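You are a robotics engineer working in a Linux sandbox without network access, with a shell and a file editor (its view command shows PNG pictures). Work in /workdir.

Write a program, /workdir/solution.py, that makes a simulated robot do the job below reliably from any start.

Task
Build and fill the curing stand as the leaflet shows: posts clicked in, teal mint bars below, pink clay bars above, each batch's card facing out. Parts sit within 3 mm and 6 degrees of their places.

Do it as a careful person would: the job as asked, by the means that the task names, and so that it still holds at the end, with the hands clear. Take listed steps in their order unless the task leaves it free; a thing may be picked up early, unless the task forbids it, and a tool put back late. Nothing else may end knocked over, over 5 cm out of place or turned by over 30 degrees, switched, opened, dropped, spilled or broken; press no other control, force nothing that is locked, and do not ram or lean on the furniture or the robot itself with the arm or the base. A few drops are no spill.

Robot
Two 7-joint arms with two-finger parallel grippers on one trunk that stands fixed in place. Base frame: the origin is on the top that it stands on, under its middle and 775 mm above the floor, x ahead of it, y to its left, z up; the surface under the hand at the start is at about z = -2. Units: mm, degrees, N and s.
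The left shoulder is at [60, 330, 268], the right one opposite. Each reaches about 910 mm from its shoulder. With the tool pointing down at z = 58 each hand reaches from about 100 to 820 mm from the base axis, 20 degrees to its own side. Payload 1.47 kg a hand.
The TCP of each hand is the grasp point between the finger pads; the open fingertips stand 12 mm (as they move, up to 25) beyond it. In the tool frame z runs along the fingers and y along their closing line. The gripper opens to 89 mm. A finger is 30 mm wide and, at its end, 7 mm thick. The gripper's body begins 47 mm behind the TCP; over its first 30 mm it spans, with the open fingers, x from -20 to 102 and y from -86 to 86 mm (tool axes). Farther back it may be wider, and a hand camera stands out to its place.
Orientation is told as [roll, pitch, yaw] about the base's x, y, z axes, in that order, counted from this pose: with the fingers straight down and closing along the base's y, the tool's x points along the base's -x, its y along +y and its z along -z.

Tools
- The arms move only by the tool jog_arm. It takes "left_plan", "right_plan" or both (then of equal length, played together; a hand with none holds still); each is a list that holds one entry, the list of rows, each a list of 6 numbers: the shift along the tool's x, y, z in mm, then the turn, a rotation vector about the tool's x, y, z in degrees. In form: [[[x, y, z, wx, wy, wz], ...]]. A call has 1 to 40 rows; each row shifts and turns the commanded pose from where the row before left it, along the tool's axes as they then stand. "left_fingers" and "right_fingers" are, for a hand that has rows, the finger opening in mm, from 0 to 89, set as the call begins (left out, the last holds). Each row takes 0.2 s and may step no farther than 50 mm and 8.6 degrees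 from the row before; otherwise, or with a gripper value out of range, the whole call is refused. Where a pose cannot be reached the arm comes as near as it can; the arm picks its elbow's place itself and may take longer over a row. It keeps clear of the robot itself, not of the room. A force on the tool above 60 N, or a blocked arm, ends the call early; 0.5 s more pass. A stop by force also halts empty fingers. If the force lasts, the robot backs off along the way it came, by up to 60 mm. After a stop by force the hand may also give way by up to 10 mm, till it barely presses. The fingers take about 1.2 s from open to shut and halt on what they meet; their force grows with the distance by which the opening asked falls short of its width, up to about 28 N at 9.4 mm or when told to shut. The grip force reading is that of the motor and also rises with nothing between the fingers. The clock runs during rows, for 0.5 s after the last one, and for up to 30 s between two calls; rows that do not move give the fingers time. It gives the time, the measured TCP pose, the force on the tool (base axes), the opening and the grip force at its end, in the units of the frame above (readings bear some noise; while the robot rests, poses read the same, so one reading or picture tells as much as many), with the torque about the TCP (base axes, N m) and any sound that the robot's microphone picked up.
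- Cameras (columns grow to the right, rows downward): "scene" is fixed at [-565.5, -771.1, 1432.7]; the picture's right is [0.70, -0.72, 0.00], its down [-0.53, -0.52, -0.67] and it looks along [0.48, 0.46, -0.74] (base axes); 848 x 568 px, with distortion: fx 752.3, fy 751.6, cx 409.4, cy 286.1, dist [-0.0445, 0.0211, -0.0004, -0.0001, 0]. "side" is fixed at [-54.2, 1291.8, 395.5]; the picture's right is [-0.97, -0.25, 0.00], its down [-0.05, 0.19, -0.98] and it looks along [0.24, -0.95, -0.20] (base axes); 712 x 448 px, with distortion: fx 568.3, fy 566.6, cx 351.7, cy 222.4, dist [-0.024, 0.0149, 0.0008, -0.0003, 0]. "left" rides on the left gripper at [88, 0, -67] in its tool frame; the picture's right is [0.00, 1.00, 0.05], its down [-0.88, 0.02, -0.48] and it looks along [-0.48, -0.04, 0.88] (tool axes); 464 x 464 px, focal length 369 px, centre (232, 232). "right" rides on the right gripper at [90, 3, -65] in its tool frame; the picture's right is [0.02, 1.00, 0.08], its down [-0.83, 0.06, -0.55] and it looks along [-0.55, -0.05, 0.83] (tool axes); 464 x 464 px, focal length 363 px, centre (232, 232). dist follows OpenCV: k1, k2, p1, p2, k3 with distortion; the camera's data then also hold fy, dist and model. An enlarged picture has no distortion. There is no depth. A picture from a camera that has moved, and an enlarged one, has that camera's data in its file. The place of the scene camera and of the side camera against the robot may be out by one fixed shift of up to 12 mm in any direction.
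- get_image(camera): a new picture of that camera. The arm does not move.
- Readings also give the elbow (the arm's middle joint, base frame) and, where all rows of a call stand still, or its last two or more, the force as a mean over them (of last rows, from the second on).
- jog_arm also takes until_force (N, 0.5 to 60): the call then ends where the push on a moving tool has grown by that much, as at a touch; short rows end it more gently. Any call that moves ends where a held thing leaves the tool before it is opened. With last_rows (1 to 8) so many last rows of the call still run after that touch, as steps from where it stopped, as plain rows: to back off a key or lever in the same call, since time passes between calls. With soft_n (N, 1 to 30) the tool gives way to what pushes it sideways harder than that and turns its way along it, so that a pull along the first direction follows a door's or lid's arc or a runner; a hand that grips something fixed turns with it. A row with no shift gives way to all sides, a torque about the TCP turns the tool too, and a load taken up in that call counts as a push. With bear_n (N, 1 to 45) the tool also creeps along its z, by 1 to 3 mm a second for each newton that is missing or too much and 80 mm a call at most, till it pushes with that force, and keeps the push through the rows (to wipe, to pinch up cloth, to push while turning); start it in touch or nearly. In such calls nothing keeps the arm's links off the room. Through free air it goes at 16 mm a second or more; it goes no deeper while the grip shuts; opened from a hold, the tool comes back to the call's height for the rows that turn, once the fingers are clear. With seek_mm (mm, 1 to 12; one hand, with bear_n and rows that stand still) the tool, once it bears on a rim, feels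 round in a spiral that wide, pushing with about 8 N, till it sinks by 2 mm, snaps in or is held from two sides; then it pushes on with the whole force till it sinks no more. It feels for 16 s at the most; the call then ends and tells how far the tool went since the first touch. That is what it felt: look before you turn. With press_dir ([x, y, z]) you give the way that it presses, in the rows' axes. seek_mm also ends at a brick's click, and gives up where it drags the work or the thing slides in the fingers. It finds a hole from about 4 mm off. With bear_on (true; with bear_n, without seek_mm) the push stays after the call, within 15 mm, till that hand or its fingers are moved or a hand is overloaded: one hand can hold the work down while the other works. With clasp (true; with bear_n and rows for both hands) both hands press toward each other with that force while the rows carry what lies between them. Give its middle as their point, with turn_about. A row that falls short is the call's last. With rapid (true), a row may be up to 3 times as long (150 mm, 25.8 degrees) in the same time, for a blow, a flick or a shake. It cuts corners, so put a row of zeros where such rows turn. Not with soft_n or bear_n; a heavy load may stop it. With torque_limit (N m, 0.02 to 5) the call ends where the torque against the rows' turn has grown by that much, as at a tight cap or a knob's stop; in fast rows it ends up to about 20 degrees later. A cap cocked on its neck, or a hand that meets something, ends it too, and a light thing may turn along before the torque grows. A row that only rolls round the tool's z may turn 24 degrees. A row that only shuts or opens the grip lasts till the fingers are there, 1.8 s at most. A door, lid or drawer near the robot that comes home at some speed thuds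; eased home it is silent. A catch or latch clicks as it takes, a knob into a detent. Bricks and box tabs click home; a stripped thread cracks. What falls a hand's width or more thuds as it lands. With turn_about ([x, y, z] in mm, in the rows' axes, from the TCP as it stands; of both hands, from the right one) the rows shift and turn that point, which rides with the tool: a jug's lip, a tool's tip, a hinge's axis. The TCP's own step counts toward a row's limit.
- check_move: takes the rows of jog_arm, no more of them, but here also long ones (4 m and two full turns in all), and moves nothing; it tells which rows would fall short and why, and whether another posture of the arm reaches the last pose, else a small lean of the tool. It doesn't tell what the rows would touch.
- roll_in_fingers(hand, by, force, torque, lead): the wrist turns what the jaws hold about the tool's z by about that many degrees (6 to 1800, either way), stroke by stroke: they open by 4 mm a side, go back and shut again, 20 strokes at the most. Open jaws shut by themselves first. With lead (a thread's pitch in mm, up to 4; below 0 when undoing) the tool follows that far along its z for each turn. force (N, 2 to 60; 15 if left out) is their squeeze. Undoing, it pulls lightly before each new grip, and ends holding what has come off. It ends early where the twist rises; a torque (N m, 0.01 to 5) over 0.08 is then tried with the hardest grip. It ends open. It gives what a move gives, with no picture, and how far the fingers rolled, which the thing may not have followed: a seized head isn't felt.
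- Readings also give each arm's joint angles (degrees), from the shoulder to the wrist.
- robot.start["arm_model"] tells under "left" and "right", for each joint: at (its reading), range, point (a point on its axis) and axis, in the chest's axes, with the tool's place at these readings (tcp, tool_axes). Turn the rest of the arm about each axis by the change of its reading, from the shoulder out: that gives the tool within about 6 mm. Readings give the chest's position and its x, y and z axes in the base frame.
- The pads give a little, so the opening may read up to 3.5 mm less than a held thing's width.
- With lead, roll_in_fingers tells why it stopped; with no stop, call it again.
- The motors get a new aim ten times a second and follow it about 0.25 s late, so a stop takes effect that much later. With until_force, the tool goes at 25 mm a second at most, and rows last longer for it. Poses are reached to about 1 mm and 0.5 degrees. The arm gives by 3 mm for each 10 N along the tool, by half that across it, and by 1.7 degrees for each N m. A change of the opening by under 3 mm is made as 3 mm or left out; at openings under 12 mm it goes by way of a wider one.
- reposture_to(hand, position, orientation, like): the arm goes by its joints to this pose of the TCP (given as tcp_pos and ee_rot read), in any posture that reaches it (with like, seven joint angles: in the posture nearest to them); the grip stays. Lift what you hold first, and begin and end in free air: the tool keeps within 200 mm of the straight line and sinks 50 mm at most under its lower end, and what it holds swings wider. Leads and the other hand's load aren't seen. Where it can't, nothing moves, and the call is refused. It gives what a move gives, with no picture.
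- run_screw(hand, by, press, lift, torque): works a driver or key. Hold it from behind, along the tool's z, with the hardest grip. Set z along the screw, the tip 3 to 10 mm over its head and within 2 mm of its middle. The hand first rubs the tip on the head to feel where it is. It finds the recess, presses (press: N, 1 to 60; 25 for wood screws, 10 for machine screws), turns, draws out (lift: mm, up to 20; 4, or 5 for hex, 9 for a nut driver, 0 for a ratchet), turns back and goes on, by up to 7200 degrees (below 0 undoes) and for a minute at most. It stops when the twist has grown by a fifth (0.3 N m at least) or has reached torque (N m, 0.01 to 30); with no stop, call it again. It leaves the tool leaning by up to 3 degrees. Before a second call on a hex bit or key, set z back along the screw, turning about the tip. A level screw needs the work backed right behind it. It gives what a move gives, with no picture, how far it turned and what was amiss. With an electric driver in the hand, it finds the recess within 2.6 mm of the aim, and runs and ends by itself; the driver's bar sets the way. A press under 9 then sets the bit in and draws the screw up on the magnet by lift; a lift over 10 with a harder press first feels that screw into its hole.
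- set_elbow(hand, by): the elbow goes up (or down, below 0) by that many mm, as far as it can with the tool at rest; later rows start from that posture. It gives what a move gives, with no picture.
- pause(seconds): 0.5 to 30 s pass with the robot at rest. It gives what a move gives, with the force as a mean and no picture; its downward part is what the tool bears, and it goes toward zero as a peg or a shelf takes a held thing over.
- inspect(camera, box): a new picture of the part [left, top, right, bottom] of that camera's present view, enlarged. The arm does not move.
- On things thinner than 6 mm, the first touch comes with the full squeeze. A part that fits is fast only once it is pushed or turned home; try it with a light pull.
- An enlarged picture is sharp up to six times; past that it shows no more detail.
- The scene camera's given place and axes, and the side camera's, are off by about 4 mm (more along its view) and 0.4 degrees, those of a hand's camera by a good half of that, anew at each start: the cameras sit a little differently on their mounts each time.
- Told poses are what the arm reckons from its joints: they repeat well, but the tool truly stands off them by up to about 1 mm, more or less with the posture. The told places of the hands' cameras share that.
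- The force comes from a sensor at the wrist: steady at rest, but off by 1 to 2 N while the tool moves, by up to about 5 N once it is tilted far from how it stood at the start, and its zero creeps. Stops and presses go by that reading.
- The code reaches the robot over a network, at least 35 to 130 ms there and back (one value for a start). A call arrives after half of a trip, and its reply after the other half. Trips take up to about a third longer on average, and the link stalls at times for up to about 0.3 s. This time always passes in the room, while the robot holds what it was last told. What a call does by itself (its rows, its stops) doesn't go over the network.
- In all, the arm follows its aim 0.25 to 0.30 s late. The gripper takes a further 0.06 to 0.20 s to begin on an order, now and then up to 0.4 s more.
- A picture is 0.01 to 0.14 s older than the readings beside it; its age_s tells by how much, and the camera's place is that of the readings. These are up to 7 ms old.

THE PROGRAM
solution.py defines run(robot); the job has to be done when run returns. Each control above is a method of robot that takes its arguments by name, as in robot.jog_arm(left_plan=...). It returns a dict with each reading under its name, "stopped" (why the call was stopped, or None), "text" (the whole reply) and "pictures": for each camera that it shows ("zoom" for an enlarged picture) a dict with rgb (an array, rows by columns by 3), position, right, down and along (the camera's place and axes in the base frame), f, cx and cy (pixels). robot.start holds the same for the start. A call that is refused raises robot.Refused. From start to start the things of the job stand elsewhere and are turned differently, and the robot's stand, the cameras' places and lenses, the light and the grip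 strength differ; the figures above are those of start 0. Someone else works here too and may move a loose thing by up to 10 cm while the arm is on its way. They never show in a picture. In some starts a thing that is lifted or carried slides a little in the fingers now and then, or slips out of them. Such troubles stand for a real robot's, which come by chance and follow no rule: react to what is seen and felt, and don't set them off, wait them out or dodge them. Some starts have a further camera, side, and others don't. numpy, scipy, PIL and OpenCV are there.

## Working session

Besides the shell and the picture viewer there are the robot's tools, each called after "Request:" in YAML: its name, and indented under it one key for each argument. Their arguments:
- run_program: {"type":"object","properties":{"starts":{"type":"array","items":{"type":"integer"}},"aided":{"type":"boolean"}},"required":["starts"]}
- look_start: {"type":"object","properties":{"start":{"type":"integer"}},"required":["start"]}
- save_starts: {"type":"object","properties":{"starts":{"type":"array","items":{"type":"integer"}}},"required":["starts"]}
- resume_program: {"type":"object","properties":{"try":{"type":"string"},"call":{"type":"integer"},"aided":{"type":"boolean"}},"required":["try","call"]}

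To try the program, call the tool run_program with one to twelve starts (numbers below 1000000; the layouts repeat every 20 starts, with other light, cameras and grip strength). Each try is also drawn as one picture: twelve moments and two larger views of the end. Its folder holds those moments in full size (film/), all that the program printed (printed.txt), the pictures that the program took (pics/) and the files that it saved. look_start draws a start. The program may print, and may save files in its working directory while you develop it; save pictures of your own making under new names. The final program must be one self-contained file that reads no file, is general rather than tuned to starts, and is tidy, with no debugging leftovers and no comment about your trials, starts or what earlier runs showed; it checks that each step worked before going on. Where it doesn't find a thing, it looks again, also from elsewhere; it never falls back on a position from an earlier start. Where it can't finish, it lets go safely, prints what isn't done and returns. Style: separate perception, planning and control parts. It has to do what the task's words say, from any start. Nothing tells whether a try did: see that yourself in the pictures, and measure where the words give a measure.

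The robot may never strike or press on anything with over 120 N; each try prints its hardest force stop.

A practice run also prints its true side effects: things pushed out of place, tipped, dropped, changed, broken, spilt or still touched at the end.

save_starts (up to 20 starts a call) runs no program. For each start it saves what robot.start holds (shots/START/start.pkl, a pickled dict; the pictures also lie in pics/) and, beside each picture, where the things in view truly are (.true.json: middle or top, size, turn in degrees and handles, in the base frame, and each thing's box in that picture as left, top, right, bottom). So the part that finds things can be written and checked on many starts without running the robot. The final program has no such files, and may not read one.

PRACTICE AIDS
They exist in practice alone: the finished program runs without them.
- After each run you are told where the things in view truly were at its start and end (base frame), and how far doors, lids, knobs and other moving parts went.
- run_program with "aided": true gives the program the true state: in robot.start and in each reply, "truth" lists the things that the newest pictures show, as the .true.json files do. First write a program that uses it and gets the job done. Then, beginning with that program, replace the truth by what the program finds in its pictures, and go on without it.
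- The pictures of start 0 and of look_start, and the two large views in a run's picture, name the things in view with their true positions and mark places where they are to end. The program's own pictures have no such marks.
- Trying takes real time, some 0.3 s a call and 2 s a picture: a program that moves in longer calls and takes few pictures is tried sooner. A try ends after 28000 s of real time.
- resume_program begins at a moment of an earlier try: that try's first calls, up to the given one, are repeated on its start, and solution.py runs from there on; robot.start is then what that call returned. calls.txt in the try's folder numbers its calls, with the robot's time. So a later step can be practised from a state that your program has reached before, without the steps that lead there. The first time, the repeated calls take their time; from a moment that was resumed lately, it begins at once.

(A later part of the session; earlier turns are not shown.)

```bash
cd /workdir; cat > t_truth.py <<'E'
import json,pickle,sys
for s in range(20):
    d=pickle.load(open(f'shots/{s}/start.pkl','rb'))
    t=json.load(open(f'shots/{s}/pics/000_scene.true.json'))['things']
    print('==',s,list(d['pictures']),d['left_tcp_pos'],d['right_tcp_pos'],d['pictures']['scene']['position'],d['pictures']['scene']['rgb'].shape,d['pictures']['left']['rgb'].shape, round(d['pictures']['left']['f']))
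    from collections import defaultdict
    g=defaultdict(list)
    for x in t: g[x['name']].append(x)
    for n,l in g.items():
        print('  ',n,len(l),l[0]['size'],l[0]['foot_top_z'],' '.join(f"({x['centre'][0]:.0f},{x['centre'][1]:.0f},{x['yaw']:.0f}{'' if x['tilt']==0 else ' T%d'%x['tilt']})" for x in l))
E
python3 t_truth.py
```

```text
== 0 ['scene', 'right', 'left', 'side'] [463.0, 443.0, 264.3] [506.6, 13.5, 263.6] [-565.5 -771.1 1432.7] (568, 848, 3) (464, 464, 3) 369
   upper shelf 1 [293.0, 90.0, 22.0] [-2.0, 20.0] (241,34,-95)
   mint soap bar 6 [22.0, 63.0, 56.0] [-2.0, 55.0] (480,-347,-5) (283,-261,-161) (186,390,-25) (236,-287,170) (66,-215,153) (363,-201,-158)
   mint card 1 [54.0, 2.0, 43.0] [3.0, 46.0] (418,413,-93)
   clay soap bar 6 [22.0, 63.0, 56.0] [-2.0, 55.0] (204,272,-112) (347,281,88) (477,421,7) (552,-190,-82) (128,204,163) (294,235,-155)
   clay card 1 [54.0, 2.0, 43.0] [3.0, 46.0] (381,-312,-93)
   shelf post 1 [14.0, 14.0, 122.0] [3.0, 124.0] (456,270,-93)
== 1 ['scene', 'right', 'left', 'side'] [438.7, 439.6, 246.8] [462.7, 6.5, 343.1] [ 648.3 -598.9  841.5] (568, 848, 3) (464, 464, 3) 315
   upper shelf 1 [335.0, 103.0, 23.0] [-8.0, 14.0] (123,1,-96)
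   mint soap bar 6 [26.0, 72.0, 59.0] [-8.0, 51.0] (186,247,-71) (213,-384,105) (369,450,1) (217,403,-87) (330,152,18) (401,-286,-161)
   mint card 1 [62.0, 2.0, 45.0] [-4.0, 41.0] (470,444,-92)
   clay soap bar 6 [26.0, 72.0, 59.0] [-8.0, 51.0] (320,33,-17) (520,540,49) (305,-374,-30) (404,261,76) (287,-50,-36) (572,-246,48)
   clay card 1 [62.0, 2.0, 45.0] [-4.0, 41.0] (440,-393,-92)
   shelf post 1 [16.0, 16.0, 128.0] [-4.0, 124.0] (507,281,-92)
== 2 ['scene', 'right', 'left', 'side'] [348.0, 179.5, 346.4] [427.9, -175.9, 269.5] [ 734.1 -367.8 1012.3] (568, 848, 3) (464, 464, 3) 339
   upper shelf 1 [330.0, 101.0, 23.0] [-7.0, 15.0] (247,91,-45)
   mint soap bar 6 [25.0, 71.0, 60.0] [-7.0, 52.0] (638,-334,40) (588,508,180) (308,404,-118) (203,297,178) (496,-269,-163) (326,339,-127)
   mint card 1 [61.0, 2.0, 45.0] [-3.0, 43.0] (481,434,-86)
   clay soap bar 6 [25.0, 71.0, 60.0] [-7.0, 52.0] (288,-133,135) (400,-277,-51) (209,-332,99) (388,523,114) (478,-389,51) (441,285,71)
   clay card 1 [61.0, 2.0, 45.0] [-3.0, 43.0] (530,-355,-86)
   shelf post 1 [16.0, 16.0, 129.0] [-3.0, 126.0] (544,305,-98)
== 3 ['scene', 'right', 'left', 'side'] [387.3, 57.5, 308.2] [398.4, -235.7, 275.2] [ 586.1 -829.9  936.1] (568, 848, 3) (464, 464, 3) 324
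   upper shelf 1 [311.0, 95.0, 21.0] [-9.0, 11.0] (181,-232,-80)
   mint soap bar 6 [24.0, 67.0, 55.0] [-9.0, 45.0] (202,-451,29) (313,-145,-96) (387,-590,-156) (339,-305,117) (491,268,-74) (451,44,-77)
   mint card 1 [57.0, 2.0, 42.0] [-5.0, 36.0] (444,220,-85)
   clay soap bar 6 [24.0, 67.0, 55.0] [-9.0, 45.0] (386,135,27) (601,-656,108) (331,-636,2) (347,1,-49) (213,89,87) (305,-476,-10)
   clay card 1 [57.0, 2.0, 42.0] [-5.0, 36.0] (519,-571,-85)
   shelf post 1 [15.0, 15.0, 118.0] [-5.0, 113.0] (503,72,-85)
== 4 ['scene', 'right', 'left', 'side'] [434.4, 470.9, 293.5] [461.9, 33.2, 262.0] [-36.  917.5 761.3] (568, 848, 3) (464, 464, 3) 346
   upper shelf 1 [282.0, 87.0, 21.0] [-1.0, 19.0] (220,89,-71)
   mint soap bar 6 [22.0, 61.0, 54.0] [-1.0, 52.0] (302,381,-36) (323,490,91) (379,428,2) (441,-45,83) (399,-335,-58) (105,-189,-7)
   mint card 1 [52.0, 2.0, 41.0] [2.0, 43.0] (439,529,-94)
   clay soap bar 6 [22.0, 61.0, 54.0] [-1.0, 52.0] (569,582,-87) (237,379,-174) (243,-146,-151) (507,-163,167) (325,-119,75) (547,431,5)
   clay card 1 [52.0, 2.0, 41.0] [2.0, 43.0] (380,-226,-94)
   shelf post 1 [14.0, 14.0, 116.0] [2.0, 119.0] (469,382,-94)
== 5 ['scene', 'right', 'left', 'side'] [341.3, 410.6, 340.9] [462.6, 14.3, 322.3] [664.6 793.8 872.4] (568, 848, 3) (464, 464, 3) 350
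   upper shelf 1 [301.0, 92.0, 19.0] [0.0, 19.0] (272,179,-96)
   mint soap bar 6 [23.0, 65.0, 51.0] [0.0, 50.0] (156,190,142) (561,589,13) (264,-59,-109) (384,437,138) (361,-120,89) (101,-28,-54)
   mint card 1 [55.0, 2.0, 39.0] [3.0, 42.0] (440,574,-92)
   clay soap bar 6 [23.0, 65.0, 51.0] [0.0, 50.0] (193,386,73) (340,683,-58) (356,555,-116) (318,-243,-114) (122,-106,23) (211,-289,157)
   clay card 1 [55.0, 2.0, 39.0] [3.0, 42.0] (408,-192,-92)
   shelf post 1 [15.0, 15.0, 110.0] [3.0, 113.0] (477,425,-92)
== 6 ['scene', 'right', 'left', 'side'] [333.9, 456.6, 348.5] [462.4, 15.3, 313.9] [ 248.2 1215.7 1455.4] (568, 848, 3) (464, 464, 3) 304
   upper shelf 1 [296.0, 91.0, 22.0] [-9.0, 13.0] (196,61,83)
   mint soap bar 6 [23.0, 63.0, 57.0] [-9.0, 47.0] (349,-247,-113) (205,393,-154) (333,503,37) (212,322,-62) (369,298,-177) (88,464,-23)
   mint card 1 [54.0, 2.0, 43.0] [-5.0, 38.0] (389,454,-90)
   clay soap bar 5 [23.0, 63.0, 57.0] [-9.0, 47.0] (288,270,-66) (503,-254,103) (290,-352,48) (153,-206,-91) (460,-355,36)
   clay card 1 [54.0, 2.0, 43.0] [-5.0, 38.0] (391,-324,-90)
   shelf post 2 [15.0, 15.0, 122.0] [-5.0, 117.0] (435,306,-90) (435,369,-90)
== 7 ['scene', 'right', 'left', 'side'] [348.5, 177.2, 332.7] [425.4, -182.6, 275.0] [600.  843.  685.2] (568, 848, 3) (464, 464, 3) 336
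   upper shelf 1 [326.0, 100.0, 21.0] [-4.0, 17.0] (214,93,3)
   mint soap bar 6 [25.0, 70.0, 55.0] [-4.0, 51.0] (351,-109,98) (428,342,-109) (300,452,-6) (430,438,34) (341,-381,-40) (400,-236,34)
   mint card 1 [60.0, 2.0, 42.0] [0.0, 42.0] (509,473,-89)
   clay soap bar 6 [25.0, 70.0, 55.0] [-4.0, 51.0] (301,-268,-141) (305,278,115) (719,372,-113) (510,-516,-151) (604,-426,107) (413,279,-150)
   clay card 1 [60.0, 2.0, 42.0] [0.0, 42.0] (519,-391,-89)
   shelf post 1 [16.0, 16.0, 119.0] [0.0, 119.0] (559,309,-89)
== 8 ['scene', 'right', 'left', 'side'] [419.2, 196.3, 266.6] [434.4, -159.0, 250.3] [ 601.3 -563.6  868. ] (568, 848, 3) (464, 464, 3) 296
   upper shelf 1 [340.0, 104.0, 21.0] [-10.0, 11.0] (259,40,111)
   mint soap bar 6 [26.0, 73.0, 55.0] [-10.0, 45.0] (236,344,-108) (432,517,-177) (258,-413,119) (498,222,71) (272,259,-50) (650,331,-105)
   mint card 1 [63.0, 2.0, 42.0] [-6.0, 36.0] (456,428,-90)
   clay soap bar 6 [26.0, 73.0, 55.0] [-10.0, 45.0] (199,-285,-3) (406,-298,135) (310,-222,-13) (402,369,-145) (569,-370,-127) (468,-198,-76 T90)
   clay card 1 [63.0, 2.0, 42.0] [-6.0, 36.0] (461,-393,-90)
   shelf post 1 [17.0, 17.0, 118.0] [-6.0, 112.0] (502,293,-73)
== 9 ['scene', 'right', 'left', 'side'] [388.7, -46.1, 283.3] [401.4, -465.7, 307.4] [570.1 669.8 801.1] (568, 848, 3) (464, 464, 3) 363
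   upper shelf 1 [342.0, 105.0, 22.0] [-7.0, 15.0] (210,-151,81)
   mint soap bar 6 [26.0, 73.0, 58.0] [-7.0, 51.0] (417,-14,1) (450,396,141) (154,-457,104) (622,-296,-1) (152,195,44) (409,87,105)
   mint card 1 [63.0, 2.0, 44.0] [-3.0, 41.0] (491,300,-85)
   clay soap bar 6 [26.0, 73.0, 58.0] [-7.0, 51.0] (426,-672,-102) (469,-512,-144) (455,-418,-55) (353,-208,25) (673,-432,-171) (267,202,79)
   clay card 1 [63.0, 2.0, 44.0] [-3.0, 41.0] (563,-556,-85)
   shelf post 1 [17.0, 17.0, 125.0] [-3.0, 122.0] (553,139,-85)
== 10 ['scene', 'right', 'left', 'side'] [419.8, 342.8, 279.3] [461.9, -29.0, 255.6] [ 300.8 -865.1  707.8] (568, 848, 3) (464, 464, 3) 306
   upper shelf 1 [338.0, 104.0, 22.0] [-1.0, 21.0] (182,-74,-71)
   mint soap bar 6 [26.0, 73.0, 58.0] [-1.0, 57.0] (529,-258,23) (221,-307,84) (436,-366,161) (378,-203,-1) (204,317,76) (340,58,-151)
   mint card 1 [62.0, 2.0, 44.0] [3.0, 47.0] (467,434,-84)
   clay soap bar 6 [26.0, 73.0, 58.0] [-1.0, 57.0] (708,373,29) (381,-48,19) (552,-193,85) (319,251,25) (402,444,-158) (42,170,159)
   clay card 1 [62.0, 2.0, 44.0] [3.0, 47.0] (556,-420,-84)
   shelf post 1 [17.0, 17.0, 125.0] [3.0, 128.0] (535,275,-84)
== 11 ['scene', 'right', 'left', 'side'] [396.9, 238.3, 335.9] [366.5, -138.0, 322.3] [ 486.7 1067.   799.3] (568, 848, 3) (464, 464, 3) 320
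   upper shelf 1 [332.0, 102.0, 24.0] [-6.0, 18.0] (228,114,57)
   mint soap bar 6 [25.0, 71.0, 62.0] [-6.0, 56.0] (403,718,165) (419,-79,46) (469,394,107) (234,-169,-81) (326,-93,93) (62,511,12)
   mint card 1 [61.0, 2.0, 47.0] [-1.0, 46.0] (445,619,-87)
   clay soap bar 6 [25.0, 71.0, 62.0] [-6.0, 56.0] (631,-200,121) (628,703,41) (702,445,-20) (322,530,168) (275,-261,-146) (651,-87,105)
   clay card 1 [61.0, 2.0, 47.0] [-1.0, 46.0] (494,-241,-87)
   shelf post 1 [16.0, 16.0, 134.0] [-1.0, 133.0] (485,482,-97)
== 12 ['scene', 'right', 'left', 'side'] [425.8, 181.7, 274.9] [418.6, -198.1, 265.7] [  551.8 -1132.7   960.5] (568, 848, 3) (464, 464, 3) 345
   upper shelf 1 [305.0, 94.0, 21.0] [-7.0, 14.0] (278,-58,-95)
   mint soap bar 6 [23.0, 65.0, 55.0] [-7.0, 48.0] (605,-393,-13) (619,281,-110) (155,-56,77) (407,414,-179) (287,285,73) (387,293,-94)
   mint card 1 [56.0, 2.0, 42.0] [-3.0, 39.0] (489,310,-97)
   clay soap bar 6 [23.0, 65.0, 55.0] [-7.0, 48.0] (649,-281,-109) (425,181,121) (346,-142,-7) (365,203,166) (242,-397,46) (421,-532,43)
   clay card 1 [56.0, 2.0, 42.0] [-3.0, 39.0] (401,-456,-97)
   shelf post 1 [15.0, 15.0, 119.0] [-3.0, 116.0] (514,158,-97)
== 13 ['scene', 'right', 'left', 'side'] [379.6, 95.3, 291.5] [369.9, -278.4, 333.9] [ 957.5 -574.1  935.7] (568, 848, 3) (464, 464, 3) 331
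   upper shelf 1 [316.0, 97.0, 23.0] [-5.0, 19.0] (377,-203,-40)
   mint soap bar 6 [24.0, 68.0, 61.0] [-5.0, 57.0] (72,-146,-133) (541,-357,174) (104,73,91) (221,-24,-103) (349,-489,167) (163,110,-110)
   mint card 1 [58.0, 2.0, 47.0] [0.0, 47.0] (201,272,-47)
   clay soap bar 6 [24.0, 68.0, 61.0] [-5.0, 57.0] (313,-387,-48) (45,154,-175) (651,-274,74) (672,-408,72) (737,-128,-155) (327,412,1)
   clay card 1 [58.0, 2.0, 47.0] [0.0, 47.0] (729,-290,-47)
   shelf post 1 [16.0, 16.0, 133.0] [0.0, 133.0] (340,197,-47)
== 14 ['scene', 'right', 'left', 'side'] [425.4, 461.7, 265.5] [456.7, 74.1, 276.3] [-20.7 957.9 699.6] (568, 848, 3) (464, 464, 3) 304
   upper shelf 1 [323.0, 99.0, 21.0] [-2.0, 18.0] (219,188,-92)
   mint soap bar 6 [25.0, 69.0, 54.0] [-2.0, 22.0] (356,398,121 T90) (70,-86,-47) (332,-153,84) (305,460,125 T90) (314,200,157) (393,585,53)
   mint card 1 [59.0, 2.0, 42.0] [1.0, 43.0] (426,511,-91)
   clay soap bar 5 [25.0, 69.0, 54.0] [-2.0, 52.0] (67,464,119) (340,-54,44) (249,469,-16) (538,-151,3) (320,-292,34)
   clay card 1 [59.0, 2.0, 42.0] [1.0, 43.0] (408,-228,-91)
   shelf post 2 [16.0, 16.0, 118.0] [1.0, 119.0] (464,364,-91) (466,433,-91)
== 15 ['scene', 'right', 'left', 'side'] [427.1, 177.9, 265.2] [549.6, -330.3, 265.4] [ -8.7 916.5 751.2] (568, 848, 3) (464, 464, 3) 356
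   upper shelf 1 [322.0, 99.0, 22.0] [-4.0, 18.0] (337,-36,89)
   mint soap bar 6 [25.0, 69.0, 59.0] [-4.0, 55.0] (352,434,-168) (634,313,4) (778,368,-28) (422,-260,-7) (309,286,101) (338,-305,-28)
   mint card 1 [59.0, 2.0, 45.0] [0.0, 45.0] (533,418,-96)
   clay soap bar 5 [25.0, 69.0, 59.0] [-4.0, 55.0] (369,178,126) (584,-363,80) (177,-298,92) (457,316,32) (252,-320,-61)
   clay card 1 [59.0, 2.0, 45.0] [0.0, 45.0] (449,-413,-96)
   shelf post 2 [16.0, 16.0, 127.0] [0.0, 127.0] (567,254,-96) (574,323,-96)
== 16 ['scene', 'right', 'left', 'side'] [445.5, 127.0, 260.8] [420.3, -699.4, 291.4] [-463.1  -19.6  792.4] (568, 848, 3) (464, 464, 3) 361
   upper shelf 1 [337.0, 103.0, 22.0] [-5.0, 17.0] (293,-249,123)
   mint soap bar 6 [26.0, 72.0, 57.0] [-5.0, 52.0] (117,-75,34) (586,-420,95) (834,-255,144) (77,72,-46) (147,194,0) (649,-530,-175)
   mint card 1 [62.0, 2.0, 43.0] [-1.0, 43.0] (196,239,-45)
   clay soap bar 6 [26.0, 72.0, 57.0] [-5.0, 52.0] (465,-182,30) (303,391,128) (19,155,-101) (593,-288,122) (253,133,101) (510,-356,-122)
   clay card 1 [62.0, 2.0, 43.0] [-1.0, 43.0] (786,-361,-45)
   shelf post 1 [17.0, 17.0, 123.0] [-1.0, 122.0] (344,156,-45)
== 17 ['scene', 'right', 'left', 'side'] [434.6, 310.6, 295.9] [388.5, -48.5, 296.7] [ 526.2 -463.9  927.2] (568, 848, 3) (464, 464, 3) 295
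   upper shelf 1 [322.0, 99.0, 23.0] [-7.0, 16.0] (218,134,67)
   mint soap bar 6 [25.0, 69.0, 61.0] [-7.0, 54.0] (318,336,120) (109,-92,-52) (307,517,-85) (268,-171,9) (395,630,75) (351,-89,67)
   mint card 1 [59.0, 2.0, 47.0] [-3.0, 44.0] (529,514,-95)
   clay soap bar 6 [25.0, 69.0, 61.0] [-7.0, 54.0] (418,327,116) (404,-222,-109) (357,440,-14) (534,598,-59) (177,-246,-147) (600,-264,-75)
   clay card 1 [59.0, 2.0, 47.0] [-3.0, 44.0] (458,-310,-95)
   shelf post 1 [16.0, 16.0, 133.0] [-3.0, 130.0] (563,352,-95)
== 18 ['scene', 'right', 'left', 'side'] [370.4, 126.4, 314.4] [549.7, -329.7, 314.5] [ 434.6 -649.6  984.2] (568, 848, 3) (464, 464, 3) 339
   upper shelf 1 [327.0, 100.0, 21.0] [-2.0, 19.0] (294,-121,-86)
   mint soap bar 6 [25.0, 70.0, 56.0] [-2.0, 54.0] (368,311,48) (291,-492,65) (166,-98,9) (261,345,-82) (147,264,105) (219,231,-72)
   mint card 1 [60.0, 2.0, 43.0] [2.0, 45.0] (461,349,-84)
   clay soap bar 6 [25.0, 70.0, 56.0] [-2.0, 54.0] (457,-443,-90) (374,77,-127) (600,328,137) (407,-231,-50) (752,-278,45) (384,-425,156)
   clay card 1 [60.0, 2.0, 43.0] [2.0, 45.0] (551,-477,-84)
   shelf post 1 [16.0, 16.0, 121.0] [2.0, 123.0] (530,196,-84)
== 19 ['scene', 'right', 'left', 'side'] [373.7, 117.4, 339.7] [363.3, -146.5, 310.2] [   24.6 -1034.7   808.5] (568, 848, 3) (464, 464, 3) 349
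   upper shelf 1 [322.0, 99.0, 23.0] [-7.0, 16.0] (331,-219,-90)
   mint soap bar 6 [25.0, 69.0, 59.0] [-7.0, 52.0] (656,-701,24) (169,-82,49) (441,-516,63) (410,-161,-3) (719,-472,136) (169,19,-14)
   mint card 1 [59.0, 2.0, 45.0] [-3.0, 43.0] (466,212,-84)
   clay soap bar 6 [25.0, 69.0, 59.0] [-7.0, 52.0] (431,14,159) (342,249,-84) (201,-153,105) (370,-623,-70) (204,252,72) (387,-434,-80)
   clay card 1 [59.0, 2.0, 45.0] [-3.0, 43.0] (554,-608,-84)
   shelf post 1 [16.0, 16.0, 129.0] [-3.0, 126.0] (531,60,-84)
```

```bash
cd /workdir; mkdir -p v; python3 -c "
import cv2,numpy as np
for k in range(2):
    ims=[cv2.resize(cv2.imread(f'shots/{s}/pics/000_scene.png'),(848,568)) for s in range(1+k*4,5+k*4)]
    cv2.imwrite(f'v/m{k}.png',np.vstack([np.hstack(ims[:2]),np.hstack(ims[2:])]))
"
```

```text
(no output)
```

View /workdir/v/m0.png

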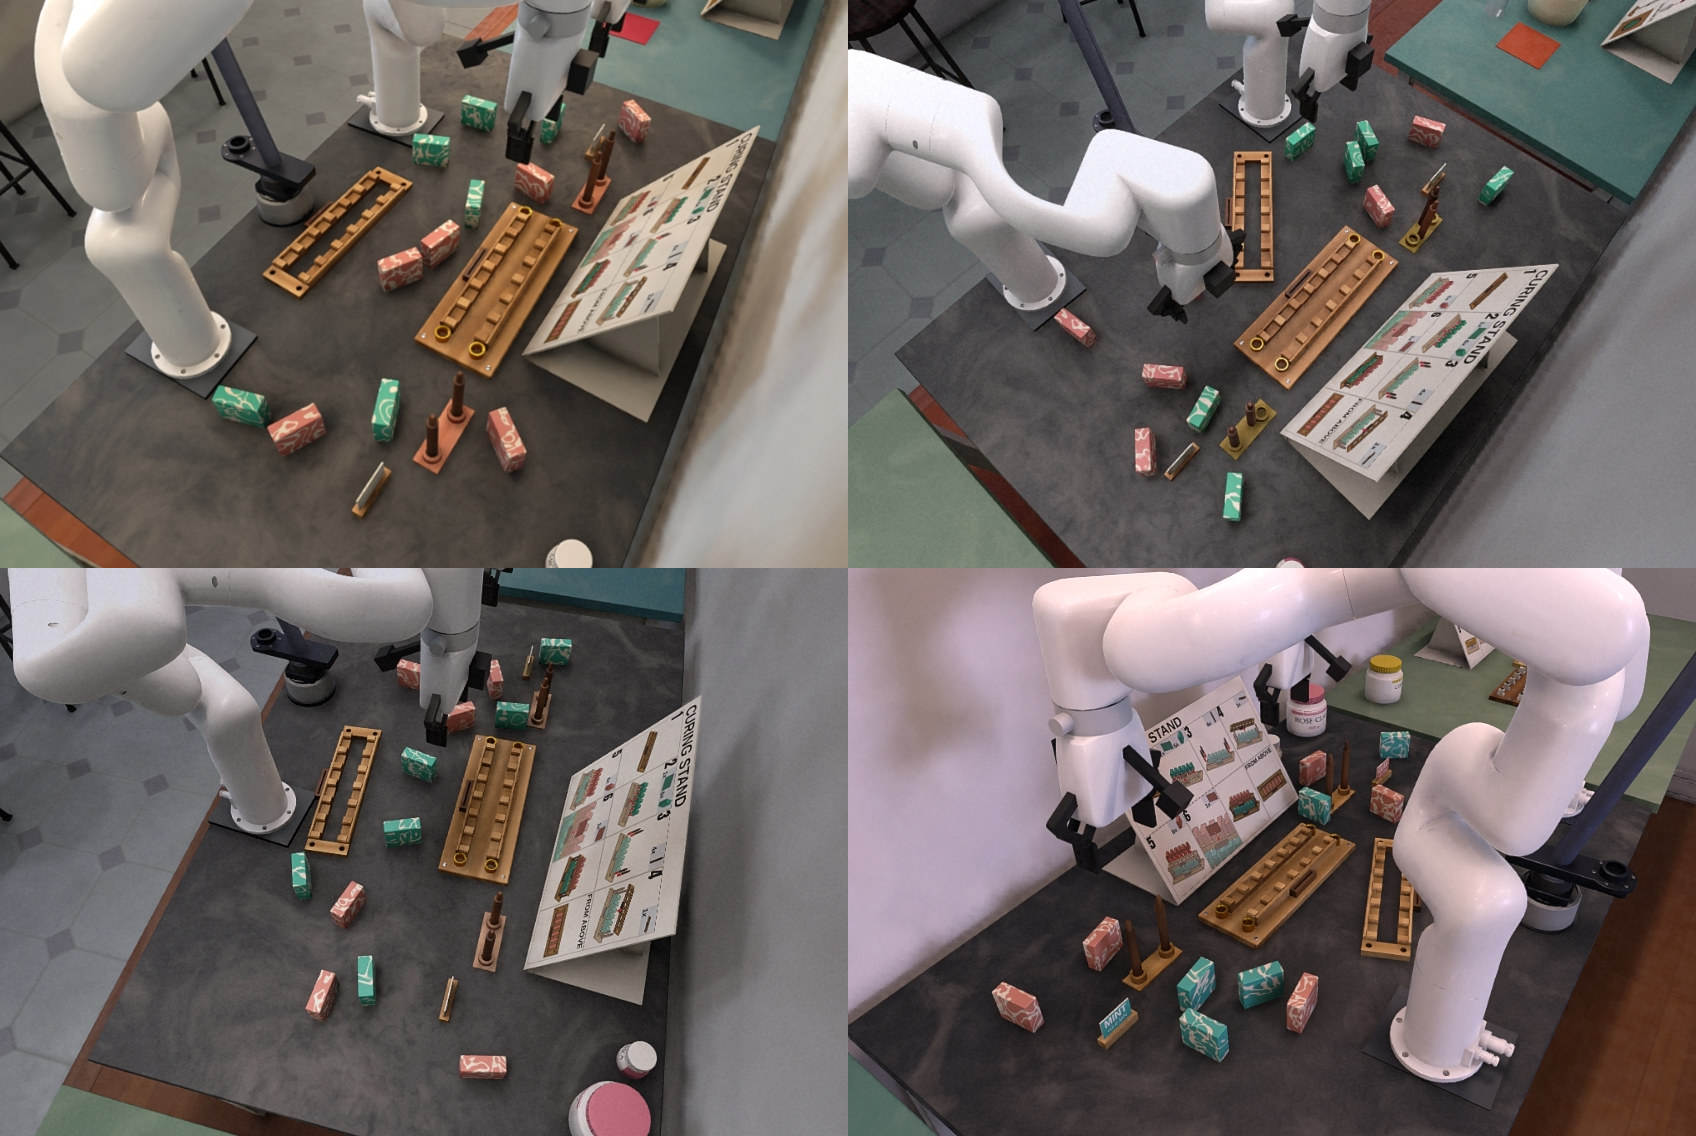

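```bash
cd /workdir; python3 -c "
import cv2,numpy as np
for k,ss in enumerate([[8,13,14,16],[9,11,12,19]]):
    ims=[cv2.resize(cv2.imread(f'shots/{s}/pics/000_scene.png'),(848,568)) for s in ss]
    cv2.imwrite(f'v/m{k}.png',np.vstack([np.hstack(ims[:2]),np.hstack(ims[2:])]))
"; grep -o '{"name": "[a-z ]*", "centre[^}]*"tilt": 90[^}]*}' shots/{8,14}/pics/000_scene.true.json
```

```text
shots/8/pics/000_scene.true.json:{"name": "clay soap bar", "centre": [468.0, -198.0, 27.0], "size": [26.0, 73.0, 55.0], "yaw": -76.0, "tilt": 90, "foot_top_z": [-10.0, 63.0], "box": [429, 351, 466, 390]}
shots/14/pics/000_scene.true.json:{"name": "mint soap bar", "centre": [356.0, 398.0, 10.0], "size": [25.0, 69.0, 54.0], "yaw": 121.0, "tilt": 90, "foot_top_z": [-2.0, 22.0], "box": [230, 359, 287, 409]}
shots/14/pics/000_scene.true.json:{"name": "mint soap bar", "centre": [305.0, 460.0, 10.0], "size": [25.0, 69.0, 54.0], "yaw": 125.0, "tilt": 90, "foot_top_z": [-2.0, 22.0], "box": [242, 398, 300, 455]}
```

View /workdir/v/m0.png

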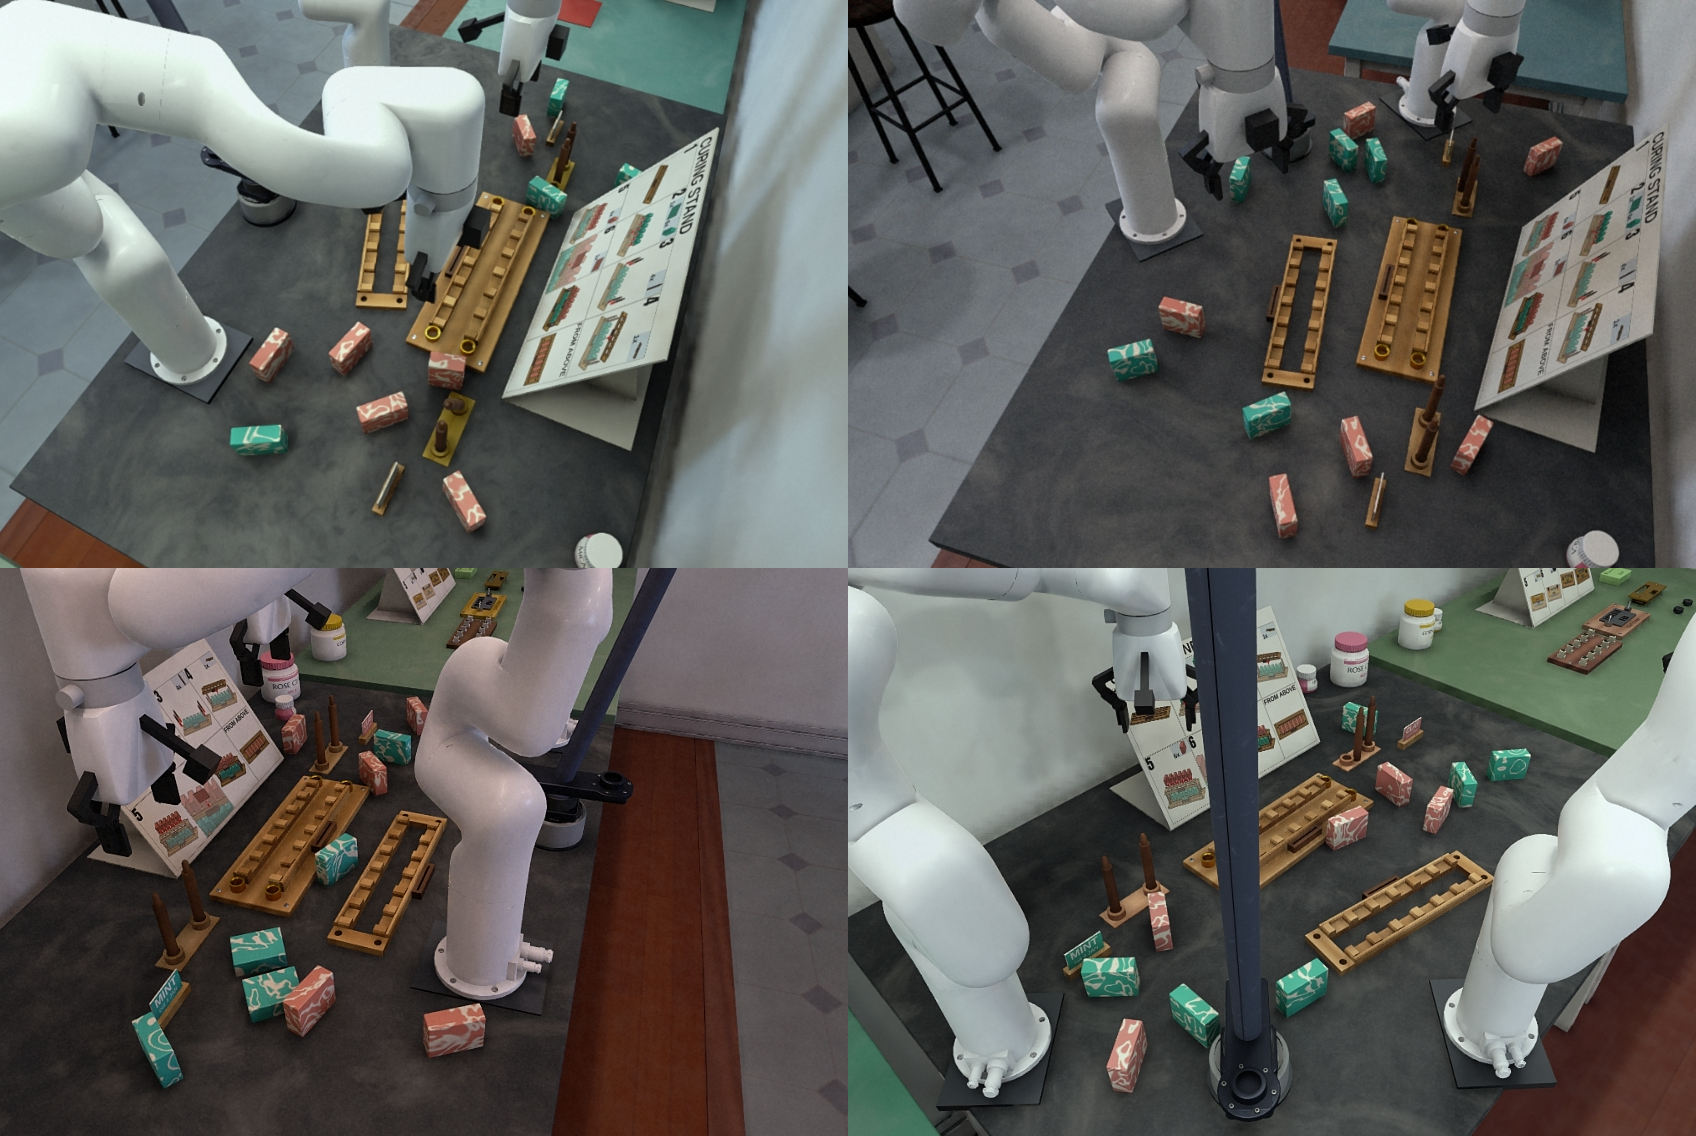

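```bash
cd /workdir; mkdir -p dev; cat > dev/base0.py <<'E'
import numpy as np, cv2, pickle, os, time
from scipy.spatial.transform import Rotation as Rot
R0=np.diag([-1.,1,-1])
def RT(yaw=0,pitch=0,roll=0): return Rot.from_euler('xyz',[roll,pitch,yaw],degrees=True).as_matrix()@R0
class Bot:
    def __init__(s,robot): s.r=robot; s.last=robot.start; s.n=0
    def pose(s,h):
        return np.array(s.last[h+'_tcp_pos'],float), Rot.from_euler('xyz',s.last[h+'_ee_rot'],degrees=True).as_matrix()@R0
    def rows(s,h,p,R,step=40,ang=8):
        p0,Ra=s.pose(h); p=np.array(p,float)
        rv=Rot.from_matrix(Ra.T@R).as_rotvec()
        n=int(max(1,np.ceil(np.linalg.norm(p-p0)/step),np.ceil(np.degrees(np.linalg.norm(rv))/ang)))
        out=[]
        for i in range(n):
            Ri=Ra@Rot.from_rotvec(rv*i/n).as_matrix()
            out.append([float(x) for x in list(Ri.T@(p-p0)/n)+list(np.degrees(rv)/n)])
        return out
    def jog(s,h,rows,fingers=None,**k):
        a={h+'_plan':[rows]}
        if fingers is not None: a[h+'_fingers']=float(fingers)
        s.last=s.r.jog_arm(**a,**k); return s.last
    def go(s,h,p,R=None,fingers=None,step=40,ang=8,**k):
        if R is None: R=s.pose(h)[1]
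        rows=s.rows(h,p,R,step,ang)
        for i in range(0,len(rows),40):
            r=s.jog(h,rows[i:i+40],fingers,**k)
            if r['stopped']: print('STOP',r['stopped']); break
        print(h,'go',np.round(p,1),'->',r[h+'_tcp_pos'],r[h+'_ee_rot'],'F',r[h+'_force'],'w',r[h+'_width'],'t',r['time'],r[h+'_joint angles'])
        return r
    def save(s,name,pic):
        pickle.dump((pic,{k:v for k,v in s.last.items() if k!='pictures'}),open(name+'.pkl','wb'))
        cv2.imwrite(name+'.png',pic['rgb'][:,:,::-1])
    def pic(s,cam,name,box=None):
        r=s.r.get_image(camera=cam) if box is None else s.r.inspect(camera=cam,box=[int(x) for x in box])
        p=r['pictures'][cam if box is None else 'zoom']
        s.save(name,p); return r
E
cat dev/base0.py - > solution.py <<'E'
def run(robot):
    b=Bot(robot)
    print(os.getcwd(), os.cpu_count())
    r=b.go('right',[470,20,230],RT(0,-25)); print(r['text']); print(list(r), list(r['pictures']))
    r=b.pic('right','leaf'); print(r['text'], list(r))
    r=b.pic('right','leafz',[0,0,464,464]); print(r['text'],{k:(v.shape if k=='rgb' else v) for k,v in r['pictures']['zoom'].items()})
    for i,bx in enumerate([[0,40,232,272],[232,40,464,272],[0,200,232,432],[232,200,464,432]]):
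        r=b.pic('right','leafz%d'%i,bx); print({k:(v.shape if k=='rgb' else v) for k,v in r['pictures']['zoom'].items()})
    r=b.pic('right','x1',[100,100,300,150]); print({k:(v.shape if k=='rgb' else v) for k,v in r['pictures']['zoom'].items()})
    r=b.pic('scene','x2',[300,200,500,400]); print({k:(v.shape if k=='rgb' else v) for k,v in r['pictures']['zoom'].items()})
    b.go('right',[330,20,200],RT(0,0)); b.pic('right','base'); b.pic('right','basez',[0,0,464,464])
    b.go('right',[400,-100,90],RT(0,0)); b.pic('right','base2',[0,0,464,464])
    b.go('right',[350,20,70],RT(0,0)); b.pic('right','base3',[0,0,464,464])
    b.go('right',[230,-60,90],RT(0,0)); b.pic('right','shelf',[0,0,464,464])
    b.go('right',[300,-200,300],RT(0,0))
    b.go('left',[380,330,180],RT(0,-20)); b.pic('left','post',[0,0,464,464])
    r=robot.check_move(left_plan=[[[0,0,0,0,0,170]]]); print(r)
    r=robot.check_move(left_plan=[[[0,0,0,0,0,-170]]]); print(r)
    r=robot.check_move(left_plan=[[[-300,0,0,0,0,0],[-300,0,0,0,0,0]]]); print(r)
E
```

```text
(no output)
```

Request:
run_program:
  starts: [0]
  aided: true

```text
start 0: the program ran to its end; ended at 13 s after 24 calls; force stops 0; side effects: none; picture: runs/002_start0/film.png
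truly, at the start (base frame, mm): upper shelf middle [241.0, 34.0, 9.0], turned -95.0 degrees; mint soap bar middle [480.0, -347.0, 27.0], turned -5.0 degrees; mint soap bar middle [283.0, -261.0, 27.0], turned -161.0 degrees; mint soap bar middle [186.0, 390.0, 27.0], turned -25.0 degrees; mint soap bar middle [236.0, -287.0, 27.0], turned 170.0 degrees; mint soap bar middle [66.0, -215.0, 27.0], turned 153.0 degrees; mint soap bar middle [363.0, -201.0, 27.0], turned -158.0 degrees; mint card middle [418.0, 413.0, 24.0], turned -93.0 degrees; clay soap bar middle [204.0, 272.0, 27.0], turned -112.0 degrees; clay soap bar middle [347.0, 281.0, 27.0], turned 88.0 degrees; clay soap bar middle [477.0, 421.0, 27.0], turned 7.0 degrees; clay soap bar middle [552.0, -190.0, 27.0], turned -82.0 degrees; clay soap bar middle [128.0, 204.0, 27.0], turned 163.0 degrees; clay soap bar middle [294.0, 235.0, 27.0], turned -155.0 degrees; clay card middle [381.0, -312.0, 24.0], turned -93.0 degrees; shelf post middle [456.0, 270.0, 64.0], turned -93.0 degrees
truly, at the end (base frame, mm): upper shelf middle [241.0, 34.0, 9.0], turned -95.0 degrees; mint soap bar middle [480.0, -347.0, 27.0], turned -5.0 degrees; mint soap bar middle [283.0, -261.0, 27.0], turned -161.0 degrees; mint soap bar middle [186.0, 390.0, 27.0], turned -25.0 degrees; mint soap bar middle [236.0, -287.0, 27.0], turned 170.0 degrees; mint soap bar middle [66.0, -215.0, 27.0], turned 153.0 degrees; mint soap bar middle [363.0, -201.0, 27.0], turned -158.0 degrees; mint card middle [418.0, 413.0, 24.0], turned -93.0 degrees; clay soap bar middle [204.0, 272.0, 27.0], turned -112.0 degrees; clay soap bar middle [347.0, 281.0, 27.0], turned 88.0 degrees; clay soap bar middle [477.0, 421.0, 27.0], turned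 7.0 degrees; clay soap bar middle [552.0, -190.0, 27.0], turned -82.0 degrees; clay soap bar middle [128.0, 204.0, 27.0], turned 163.0 degrees; clay soap bar middle [294.0, 235.0, 27.0], turned -155.0 degrees; clay card middle [381.0, -312.0, 24.0], turned -93.0 degrees; shelf post middle [456.0, 270.0, 64.0], turned -93.0 degrees
 0.0 degrees; no clear posture reaches the last pose from here)', 'left hand would fall short': 'row 2 (row 2: joint 1, 7 at its end (1 is at the shoulder); short by 149.0 mm and 0.0 degrees; no clear posture reaches the last pose from here)', 'truth': [{'name': 'upper shelf', 'centre': [241.0, 34.0, 9.0], 'size': [293.0, 90.0, 22.0], 'yaw': -95.0, 'tilt': 0, 'foot_top_z': [-2.0, 20.0]}, {'name': 'mint soap bar', 'centre': [480.0, -347.0, 27.0], 'size': [22.0, 63.0, 56.0], 'yaw': -5.0, 'tilt': 0, 'foot_top_z': [-2.0, 55.0]}, {'name': 'mint soap bar', 'centre': [283.0, -261.0, 27.0], 'size': [22.0, 63.0, 56.0], 'yaw': -161.0, 'tilt': 0, 'foot_top_z': [-2.0, 55.0]}, {'name': 'mint soap bar', 'centre': [186.0, 390.0, 27.0], 'size': [22.0, 63.0, 56.0], 'yaw': -25.0, 'tilt': 0, 'foot_top_z': [-2.0, 55.0]}, {'name': 'mint soap bar', 'centre': [236.0, -287.0, 27.0], 'size': [22.0, 63.0, 56.0], 'yaw': 170.0, 'tilt': 0, 'foot_top_z': [-2.0, 55.0]}, {'name': 'mint soap bar', 'centre': [66.0, -215.0, 27.0], 'size': [22.0, 63.0, 56.0], 'yaw': 153.0, 'tilt': 0, 'foot_top_z': [-2.0, 55.0]}, {'name': 'mint soap bar', 'centre': [363.0, -201.0, 27.0], 'size': [22.0, 63.0, 56.0], 'yaw': -158.0, 'tilt': 0, 'foot_top_z': [-2.0, 55.0]}, {'name': 'mint card', 'centre': [418.0, 413.0, 24.0], 'size': [54.0, 2.0, 43.0], 'yaw': -93.0, 'tilt': 0, 'foot_top_z': [3.0, 46.0]}, {'name': 'clay soap bar', 'centre': [204.0, 272.0, 27.0], 'size': [22.0, 63.0, 56.0], 'yaw': -112.0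, 'tilt': 0, 'foot_top_z': [-2.0, 55.0]}, {'name': 'clay soap bar', 'centre': [347.0, 281.0, 27.0], 'size': [22.0, 63.0, 56.0], 'yaw': 88.0, 'tilt': 0, 'foot_top_z': [-2.0, 55.0]}, {'name': 'clay soap bar', 'centre': [477.0, 421.0, 27.0], 'size': [22.0, 63.0, 56.0], 'yaw': 7.0, 'tilt': 0, 'foot_top_z': [-2.0, 55.0]}, {'name': 'clay soap bar', 'centre': [552.0, -190.0, 27.0], 'size': [22.0, 63.0, 56.0], 'yaw': -82.0, 'tilt': 0, 'foot_top_z': [-2.0, 55.0]}, {'name': 'clay soap bar', 'centre': [128.0, 204.0, 27.0], 'size': [22.0, 63.0, 56.0], 'yaw': 163.0, 'tilt': 0, 'foot_top_z': [-2.0, 55.0]}, {'name': 'clay soap bar', 'centre': [294.0, 235.0, 27.0], 'size': [22.0, 63.0, 56.0], 'yaw': -155.0, 'tilt': 0, 'foot_top_z': [-2.0, 55.0]}, {'name': 'clay card', 'centre': [381.0, -312.0, 24.0], 'size': [54.0, 2.0, 43.0], 'yaw': -93.0, 'tilt': 0, 'foot_top_z': [3.0, 46.0]}, {'name': 'shelf post', 'centre': [456.0, 270.0, 64.0], 'size': [14.0, 14.0, 122.0], 'yaw': -93.0, 'tilt': 0, 'foot_top_z': [3.0, 124.0]}], 'pictures': {}}
```

```bash
cd /workdir; ls runs/002_start0 runs/002_start0/pics; cut -c1-420 runs/002_start0/printed.txt | grep -v '^left_\|^chest' ; head -8 runs/002_start0/calls.txt | cut -c1-200
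```

```text
runs/002_start0:
base.pkl
base.png
base2.pkl
base2.png
base3.pkl
base3.png
basez.pkl
basez.png
calls.txt
film
film.png
leaf.pkl
leaf.png
leafz.pkl
leafz.png
leafz0.pkl
leafz0.png
leafz1.pkl
leafz1.png
leafz2.pkl
leafz2.png
leafz3.pkl
leafz3.png
pics
post.pkl
post.png
printed.txt
shelf.pkl
shelf.png
solution.py
x1.pkl
x1.png
x2.pkl
x2.png

runs/002_start0/pics:
000_left.json
000_left.png
000_right.json
000_right.png
000_scene.json
000_scene.png
000_side.json
000_side.png
002_right.json
002_right.png
003_zoom.json
003_zoom.png
004_zoom.json
004_zoom.png
005_zoom.json
005_zoom.png
006_zoom.json
006_zoom.png
007_zoom.json
007_zoom.png
008_zoom.json
008_zoom.png
009_zoom.json
009_zoom.png
011_right.json
011_right.png
012_zoom.json
012_zoom.png
015_zoom.json
015_zoom.png
017_zoom.json
017_zoom.png
019_zoom.json
019_zoom.png
023_zoom.json
023_zoom.png
/workdir/runs/002_start0 2
right go [470  20 230] -> [469.6, 19.7, 230.0] [0.0, -25.1, -0.1] F [0.2, -0.4, -0.1] w 88.7 t 1.4 [26.7, 2.2, 19.3, 120.5, -27.8, 42.8, -115.8]
time: 1.4
right_tcp_pos: [469.6, 19.7, 230.0]
right_ee_rot: [0.0, -25.1, -0.1]
right_force: [0.2, -0.4, -0.1]
right_wrist_torque: [0.07, 0.02, 0.02]
right_width: 88.7
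right_grip_force: 0.0
right_joint angles: [26.7, 2.2, 19.3, 120.5, -27.8, 42.8, -115.8]
right_elbow: [107.1, -286.9, 559.1]
right joints allow a turn about the tool's z of: [290.0, -60.0]
['stopped', 'text', 'time', 'left_tcp_pos', 'left_ee_rot', 'left_force', 'left_wrist_torque', 'left_width', 'left_grip_force', 'left_joint angles', 'left_elbow', 'right_tcp_pos', 'right_ee_rot', 'right_force', 'right_wrist_torque', 'right_width', 'right_grip_force', 'right_joint angles', 'right_elbow', "right joints allow a turn about the tool's z of", 'chest position', 'chest axes', 'truth', 'pictures'] []
taken ['stopped', 'text', 'taken', 'truth', 'pictures']
1.00 times; it has an f, cx and cy of its own {'position': array([360.1,  21.9, 252.5]), 'right': array([ 0.0136,  0.9968, -0.0791]), 'down': array([0.5274, 0.06  , 0.8475]), 'along': array([ 0.8495, -0.0532, -0.5249]), 'f': 363.3, 'cx': 232.0, 'cy': 232.0, 'age_s': 0.022, 'rgb': (464, 464, 3)}
{'position': array([360.2,  21.9, 252.5]), 'right': array([ 0.0137,  0.9968, -0.0792]), 'down': array([0.5277, 0.06  , 0.8473]), 'along': array([ 0.8493, -0.0534, -0.5252]), 'f': 726.6, 'cx': 464.0, 'cy': 384.0, 'age_s': 0.045, 'rgb': (464, 464, 3)}
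{'position': array([360.2,  21.9, 252.6]), 'right': array([ 0.0138,  0.9968, -0.0792]), 'down': array([0.5279, 0.06  , 0.8472]), 'along': array([ 0.8491, -0.0535, -0.5255]), 'f': 726.6, 'cx': 0.0, 'cy': 384.0, 'age_s': 0.035, 'rgb': (464, 464, 3)}
{'position': array([360.3,  21.9, 252.6]), 'right': array([ 0.0139,  0.9968, -0.0792]), 'down': array([0.5281, 0.06  , 0.8471]), 'along': array([ 0.849 , -0.0536, -0.5256]), 'f': 726.6, 'cx': 464.0, 'cy': 64.0, 'age_s': 0.025, 'rgb': (464, 464, 3)}
{'position': array([360.3,  21.9, 252.6]), 'right': array([ 0.0139,  0.9968, -0.0793]), 'down': array([0.5283, 0.06  , 0.847 ]), 'along': array([ 0.8489, -0.0537, -0.5258]), 'f': 726.6, 'cx': 0.0, 'cy': 64.0, 'age_s': 0.024, 'rgb': (464, 464, 3)}
{'position': array([360.4,  21.9, 252.6]), 'right': array([ 0.0139,  0.9968, -0.0793]), 'down': array([0.5284, 0.06  , 0.8469]), 'along': array([ 0.8488, -0.0537, -0.5259]), 'f': 842.9, 'cx': 306.2, 'cy': 480.2, 'age_s': 0.047, 'rgb': (464, 464, 3)}
{'position': array([-565.5, -771.1, 1432.7]), 'right': array([ 0.6963, -0.7177,  0.    ]), 'down': array([-0.5344, -0.5185, -0.6676]), 'along': array([ 0.4791,  0.4648, -0.7446]), 'f': 2144.8, 'cx': 450.8, 'cy': 245.9, 'age_s': 0.028, 'rgb': (572, 848, 3)}
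right go [330  20 200] -> [329.9, 19.2, 200.7] [0.1, -0.1, 0.1] F [-0.2, -0.6, -0.2] w 88.7 t 3.5 [29.8, -4.0, 22.1, 125.8, 1.7, 57.8, -129.1]
right go [ 400 -100   90] -> [399.9, -100.2, 89.6] [0.1, 0.1, 0.1] F [0.1, -0.3, -0.1] w 88.7 t 5.3 [21.1, 2.1, 12.8, 140.0, -0.5, 38.0, -145.7]
right go [350  20  70] -> [350.7, 20.5, 68.9] [-0.2, 0.1, -0.1] F [0.1, -0.3, -0.1] w 88.7 t 6.8 [31.2, 12.8, 19.1, 130.9, -7.0, 37.3, -124.4]
right go [230 -60  90] -> [229.8, -60.3, 90.4] [-0.1, 0.1, -0.1] F [0.2, 0.0, 0.0] w 88.7 t 9.0 [35.7, -16.1, 23.4, 157.8, 10.5, 37.6, -129.9]
right go [ 300 -200  300] -> [299.5, -200.2, 300.3] [0.1, 0.1, 0.0] F [0.0, -0.1, 0.4] w 88.7 t 11.2 [28.4, -41.3, 0.0, 140.1, 0.1, 81.2, -151.6]
left go [380 330 180] -> [379.8, 329.8, 180.2] [0.1, -20.4, 0.3] F [0.5, -0.1, 0.5] w 88.7 t 12.8 [-33.0, -50.8, 36.5, 165.5, 42.3, 44.5, 150.2]
{'stopped': None, 'text': 'every row is in reach', 'every row is in reach': '', 'truth': [{'name': 'upper shelf', 'centre': [241.0, 34.0, 9.0], 'size': [293.0, 90.0, 22.0], 'yaw': -95.0, 'tilt': 0, 'foot_top_z': [-2.0, 20.0]}, {'name': 'mint soap bar', 'centre': [480.0, -347.0, 27.0], 'size': [22.0, 63.0, 56.0], 'yaw': -5.0, 'tilt': 0, 'foot_top_z': [-2.0, 55.0]}, {'name': 'mint soap bar', 'centre': [283.0, -261.0, 2
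{'stopped': None, 'text': "left hand would fall short: row 1 (row 1: the arm would meet the robot's body; short by 0.0 mm and 129.0 degrees; another posture of the arm reaches the last pose)", 'left hand would fall short': "row 1 (row 1: the arm would meet the robot's body; short by 0.0 mm and 129.0 degrees; another posture of the arm reaches the last pose)", 'truth': [{'name': 'upper shelf', 'centre': [241.0, 34.0, 
{'stopped': None, 'text': 'left hand would fall short: row 2 (row 2: joint 1, 7 at its end (1 is at the shoulder); short by 149.0 mm and 0.0 degrees; no clear posture reaches the last pose from here)', 'left hand would fall short': 'row 2 (row 2: joint 1, 7 at its end (1 is at the shoulder); short by 149.0 mm and 0.0 degrees; no clear posture reaches the last pose from here)', 'truth': [{'name': 'upper shelf', 'centr
1 1.4 s jog_arm
2 1.5 s get_image
3 1.6 s inspect
4 1.6 s inspect
5 1.7 s inspect
6 1.8 s inspect
7 1.9 s inspect
8 2.0 s inspect
```

```bash
cd /workdir; cat > dev/mont.py <<'E'
import sys,cv2,numpy as np
# usage: mont.py out cols rot scale files...
out,cols,rot,sc=sys.argv[1],int(sys.argv[2]),int(sys.argv[3]),float(sys.argv[4])
ims=[cv2.imread(f) for f in sys.argv[5:]]
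h,w=ims[0].shape[:2]
ims=[cv2.resize(i[::-1,::-1] if rot else i,(int(w*sc),int(h*sc)),interpolation=cv2.INTER_CUBIC if sc>1 else cv2.INTER_AREA) for i in ims]
while len(ims)%cols: ims.append(ims[0]*0)
cv2.imwrite(out,np.vstack([np.hstack(ims[i:i+cols]) for i in range(0,len(ims),cols)]))
E
R=runs/002_start0; python3 dev/mont.py v/a.png 2 1 1.4 $R/leafz{3,2,1,0}.png; python3 dev/mont.py v/b.png 3 1 1.2 $R/{base,base2,base3,shelf,post,leaf}.png
```

```text
(no output)
```

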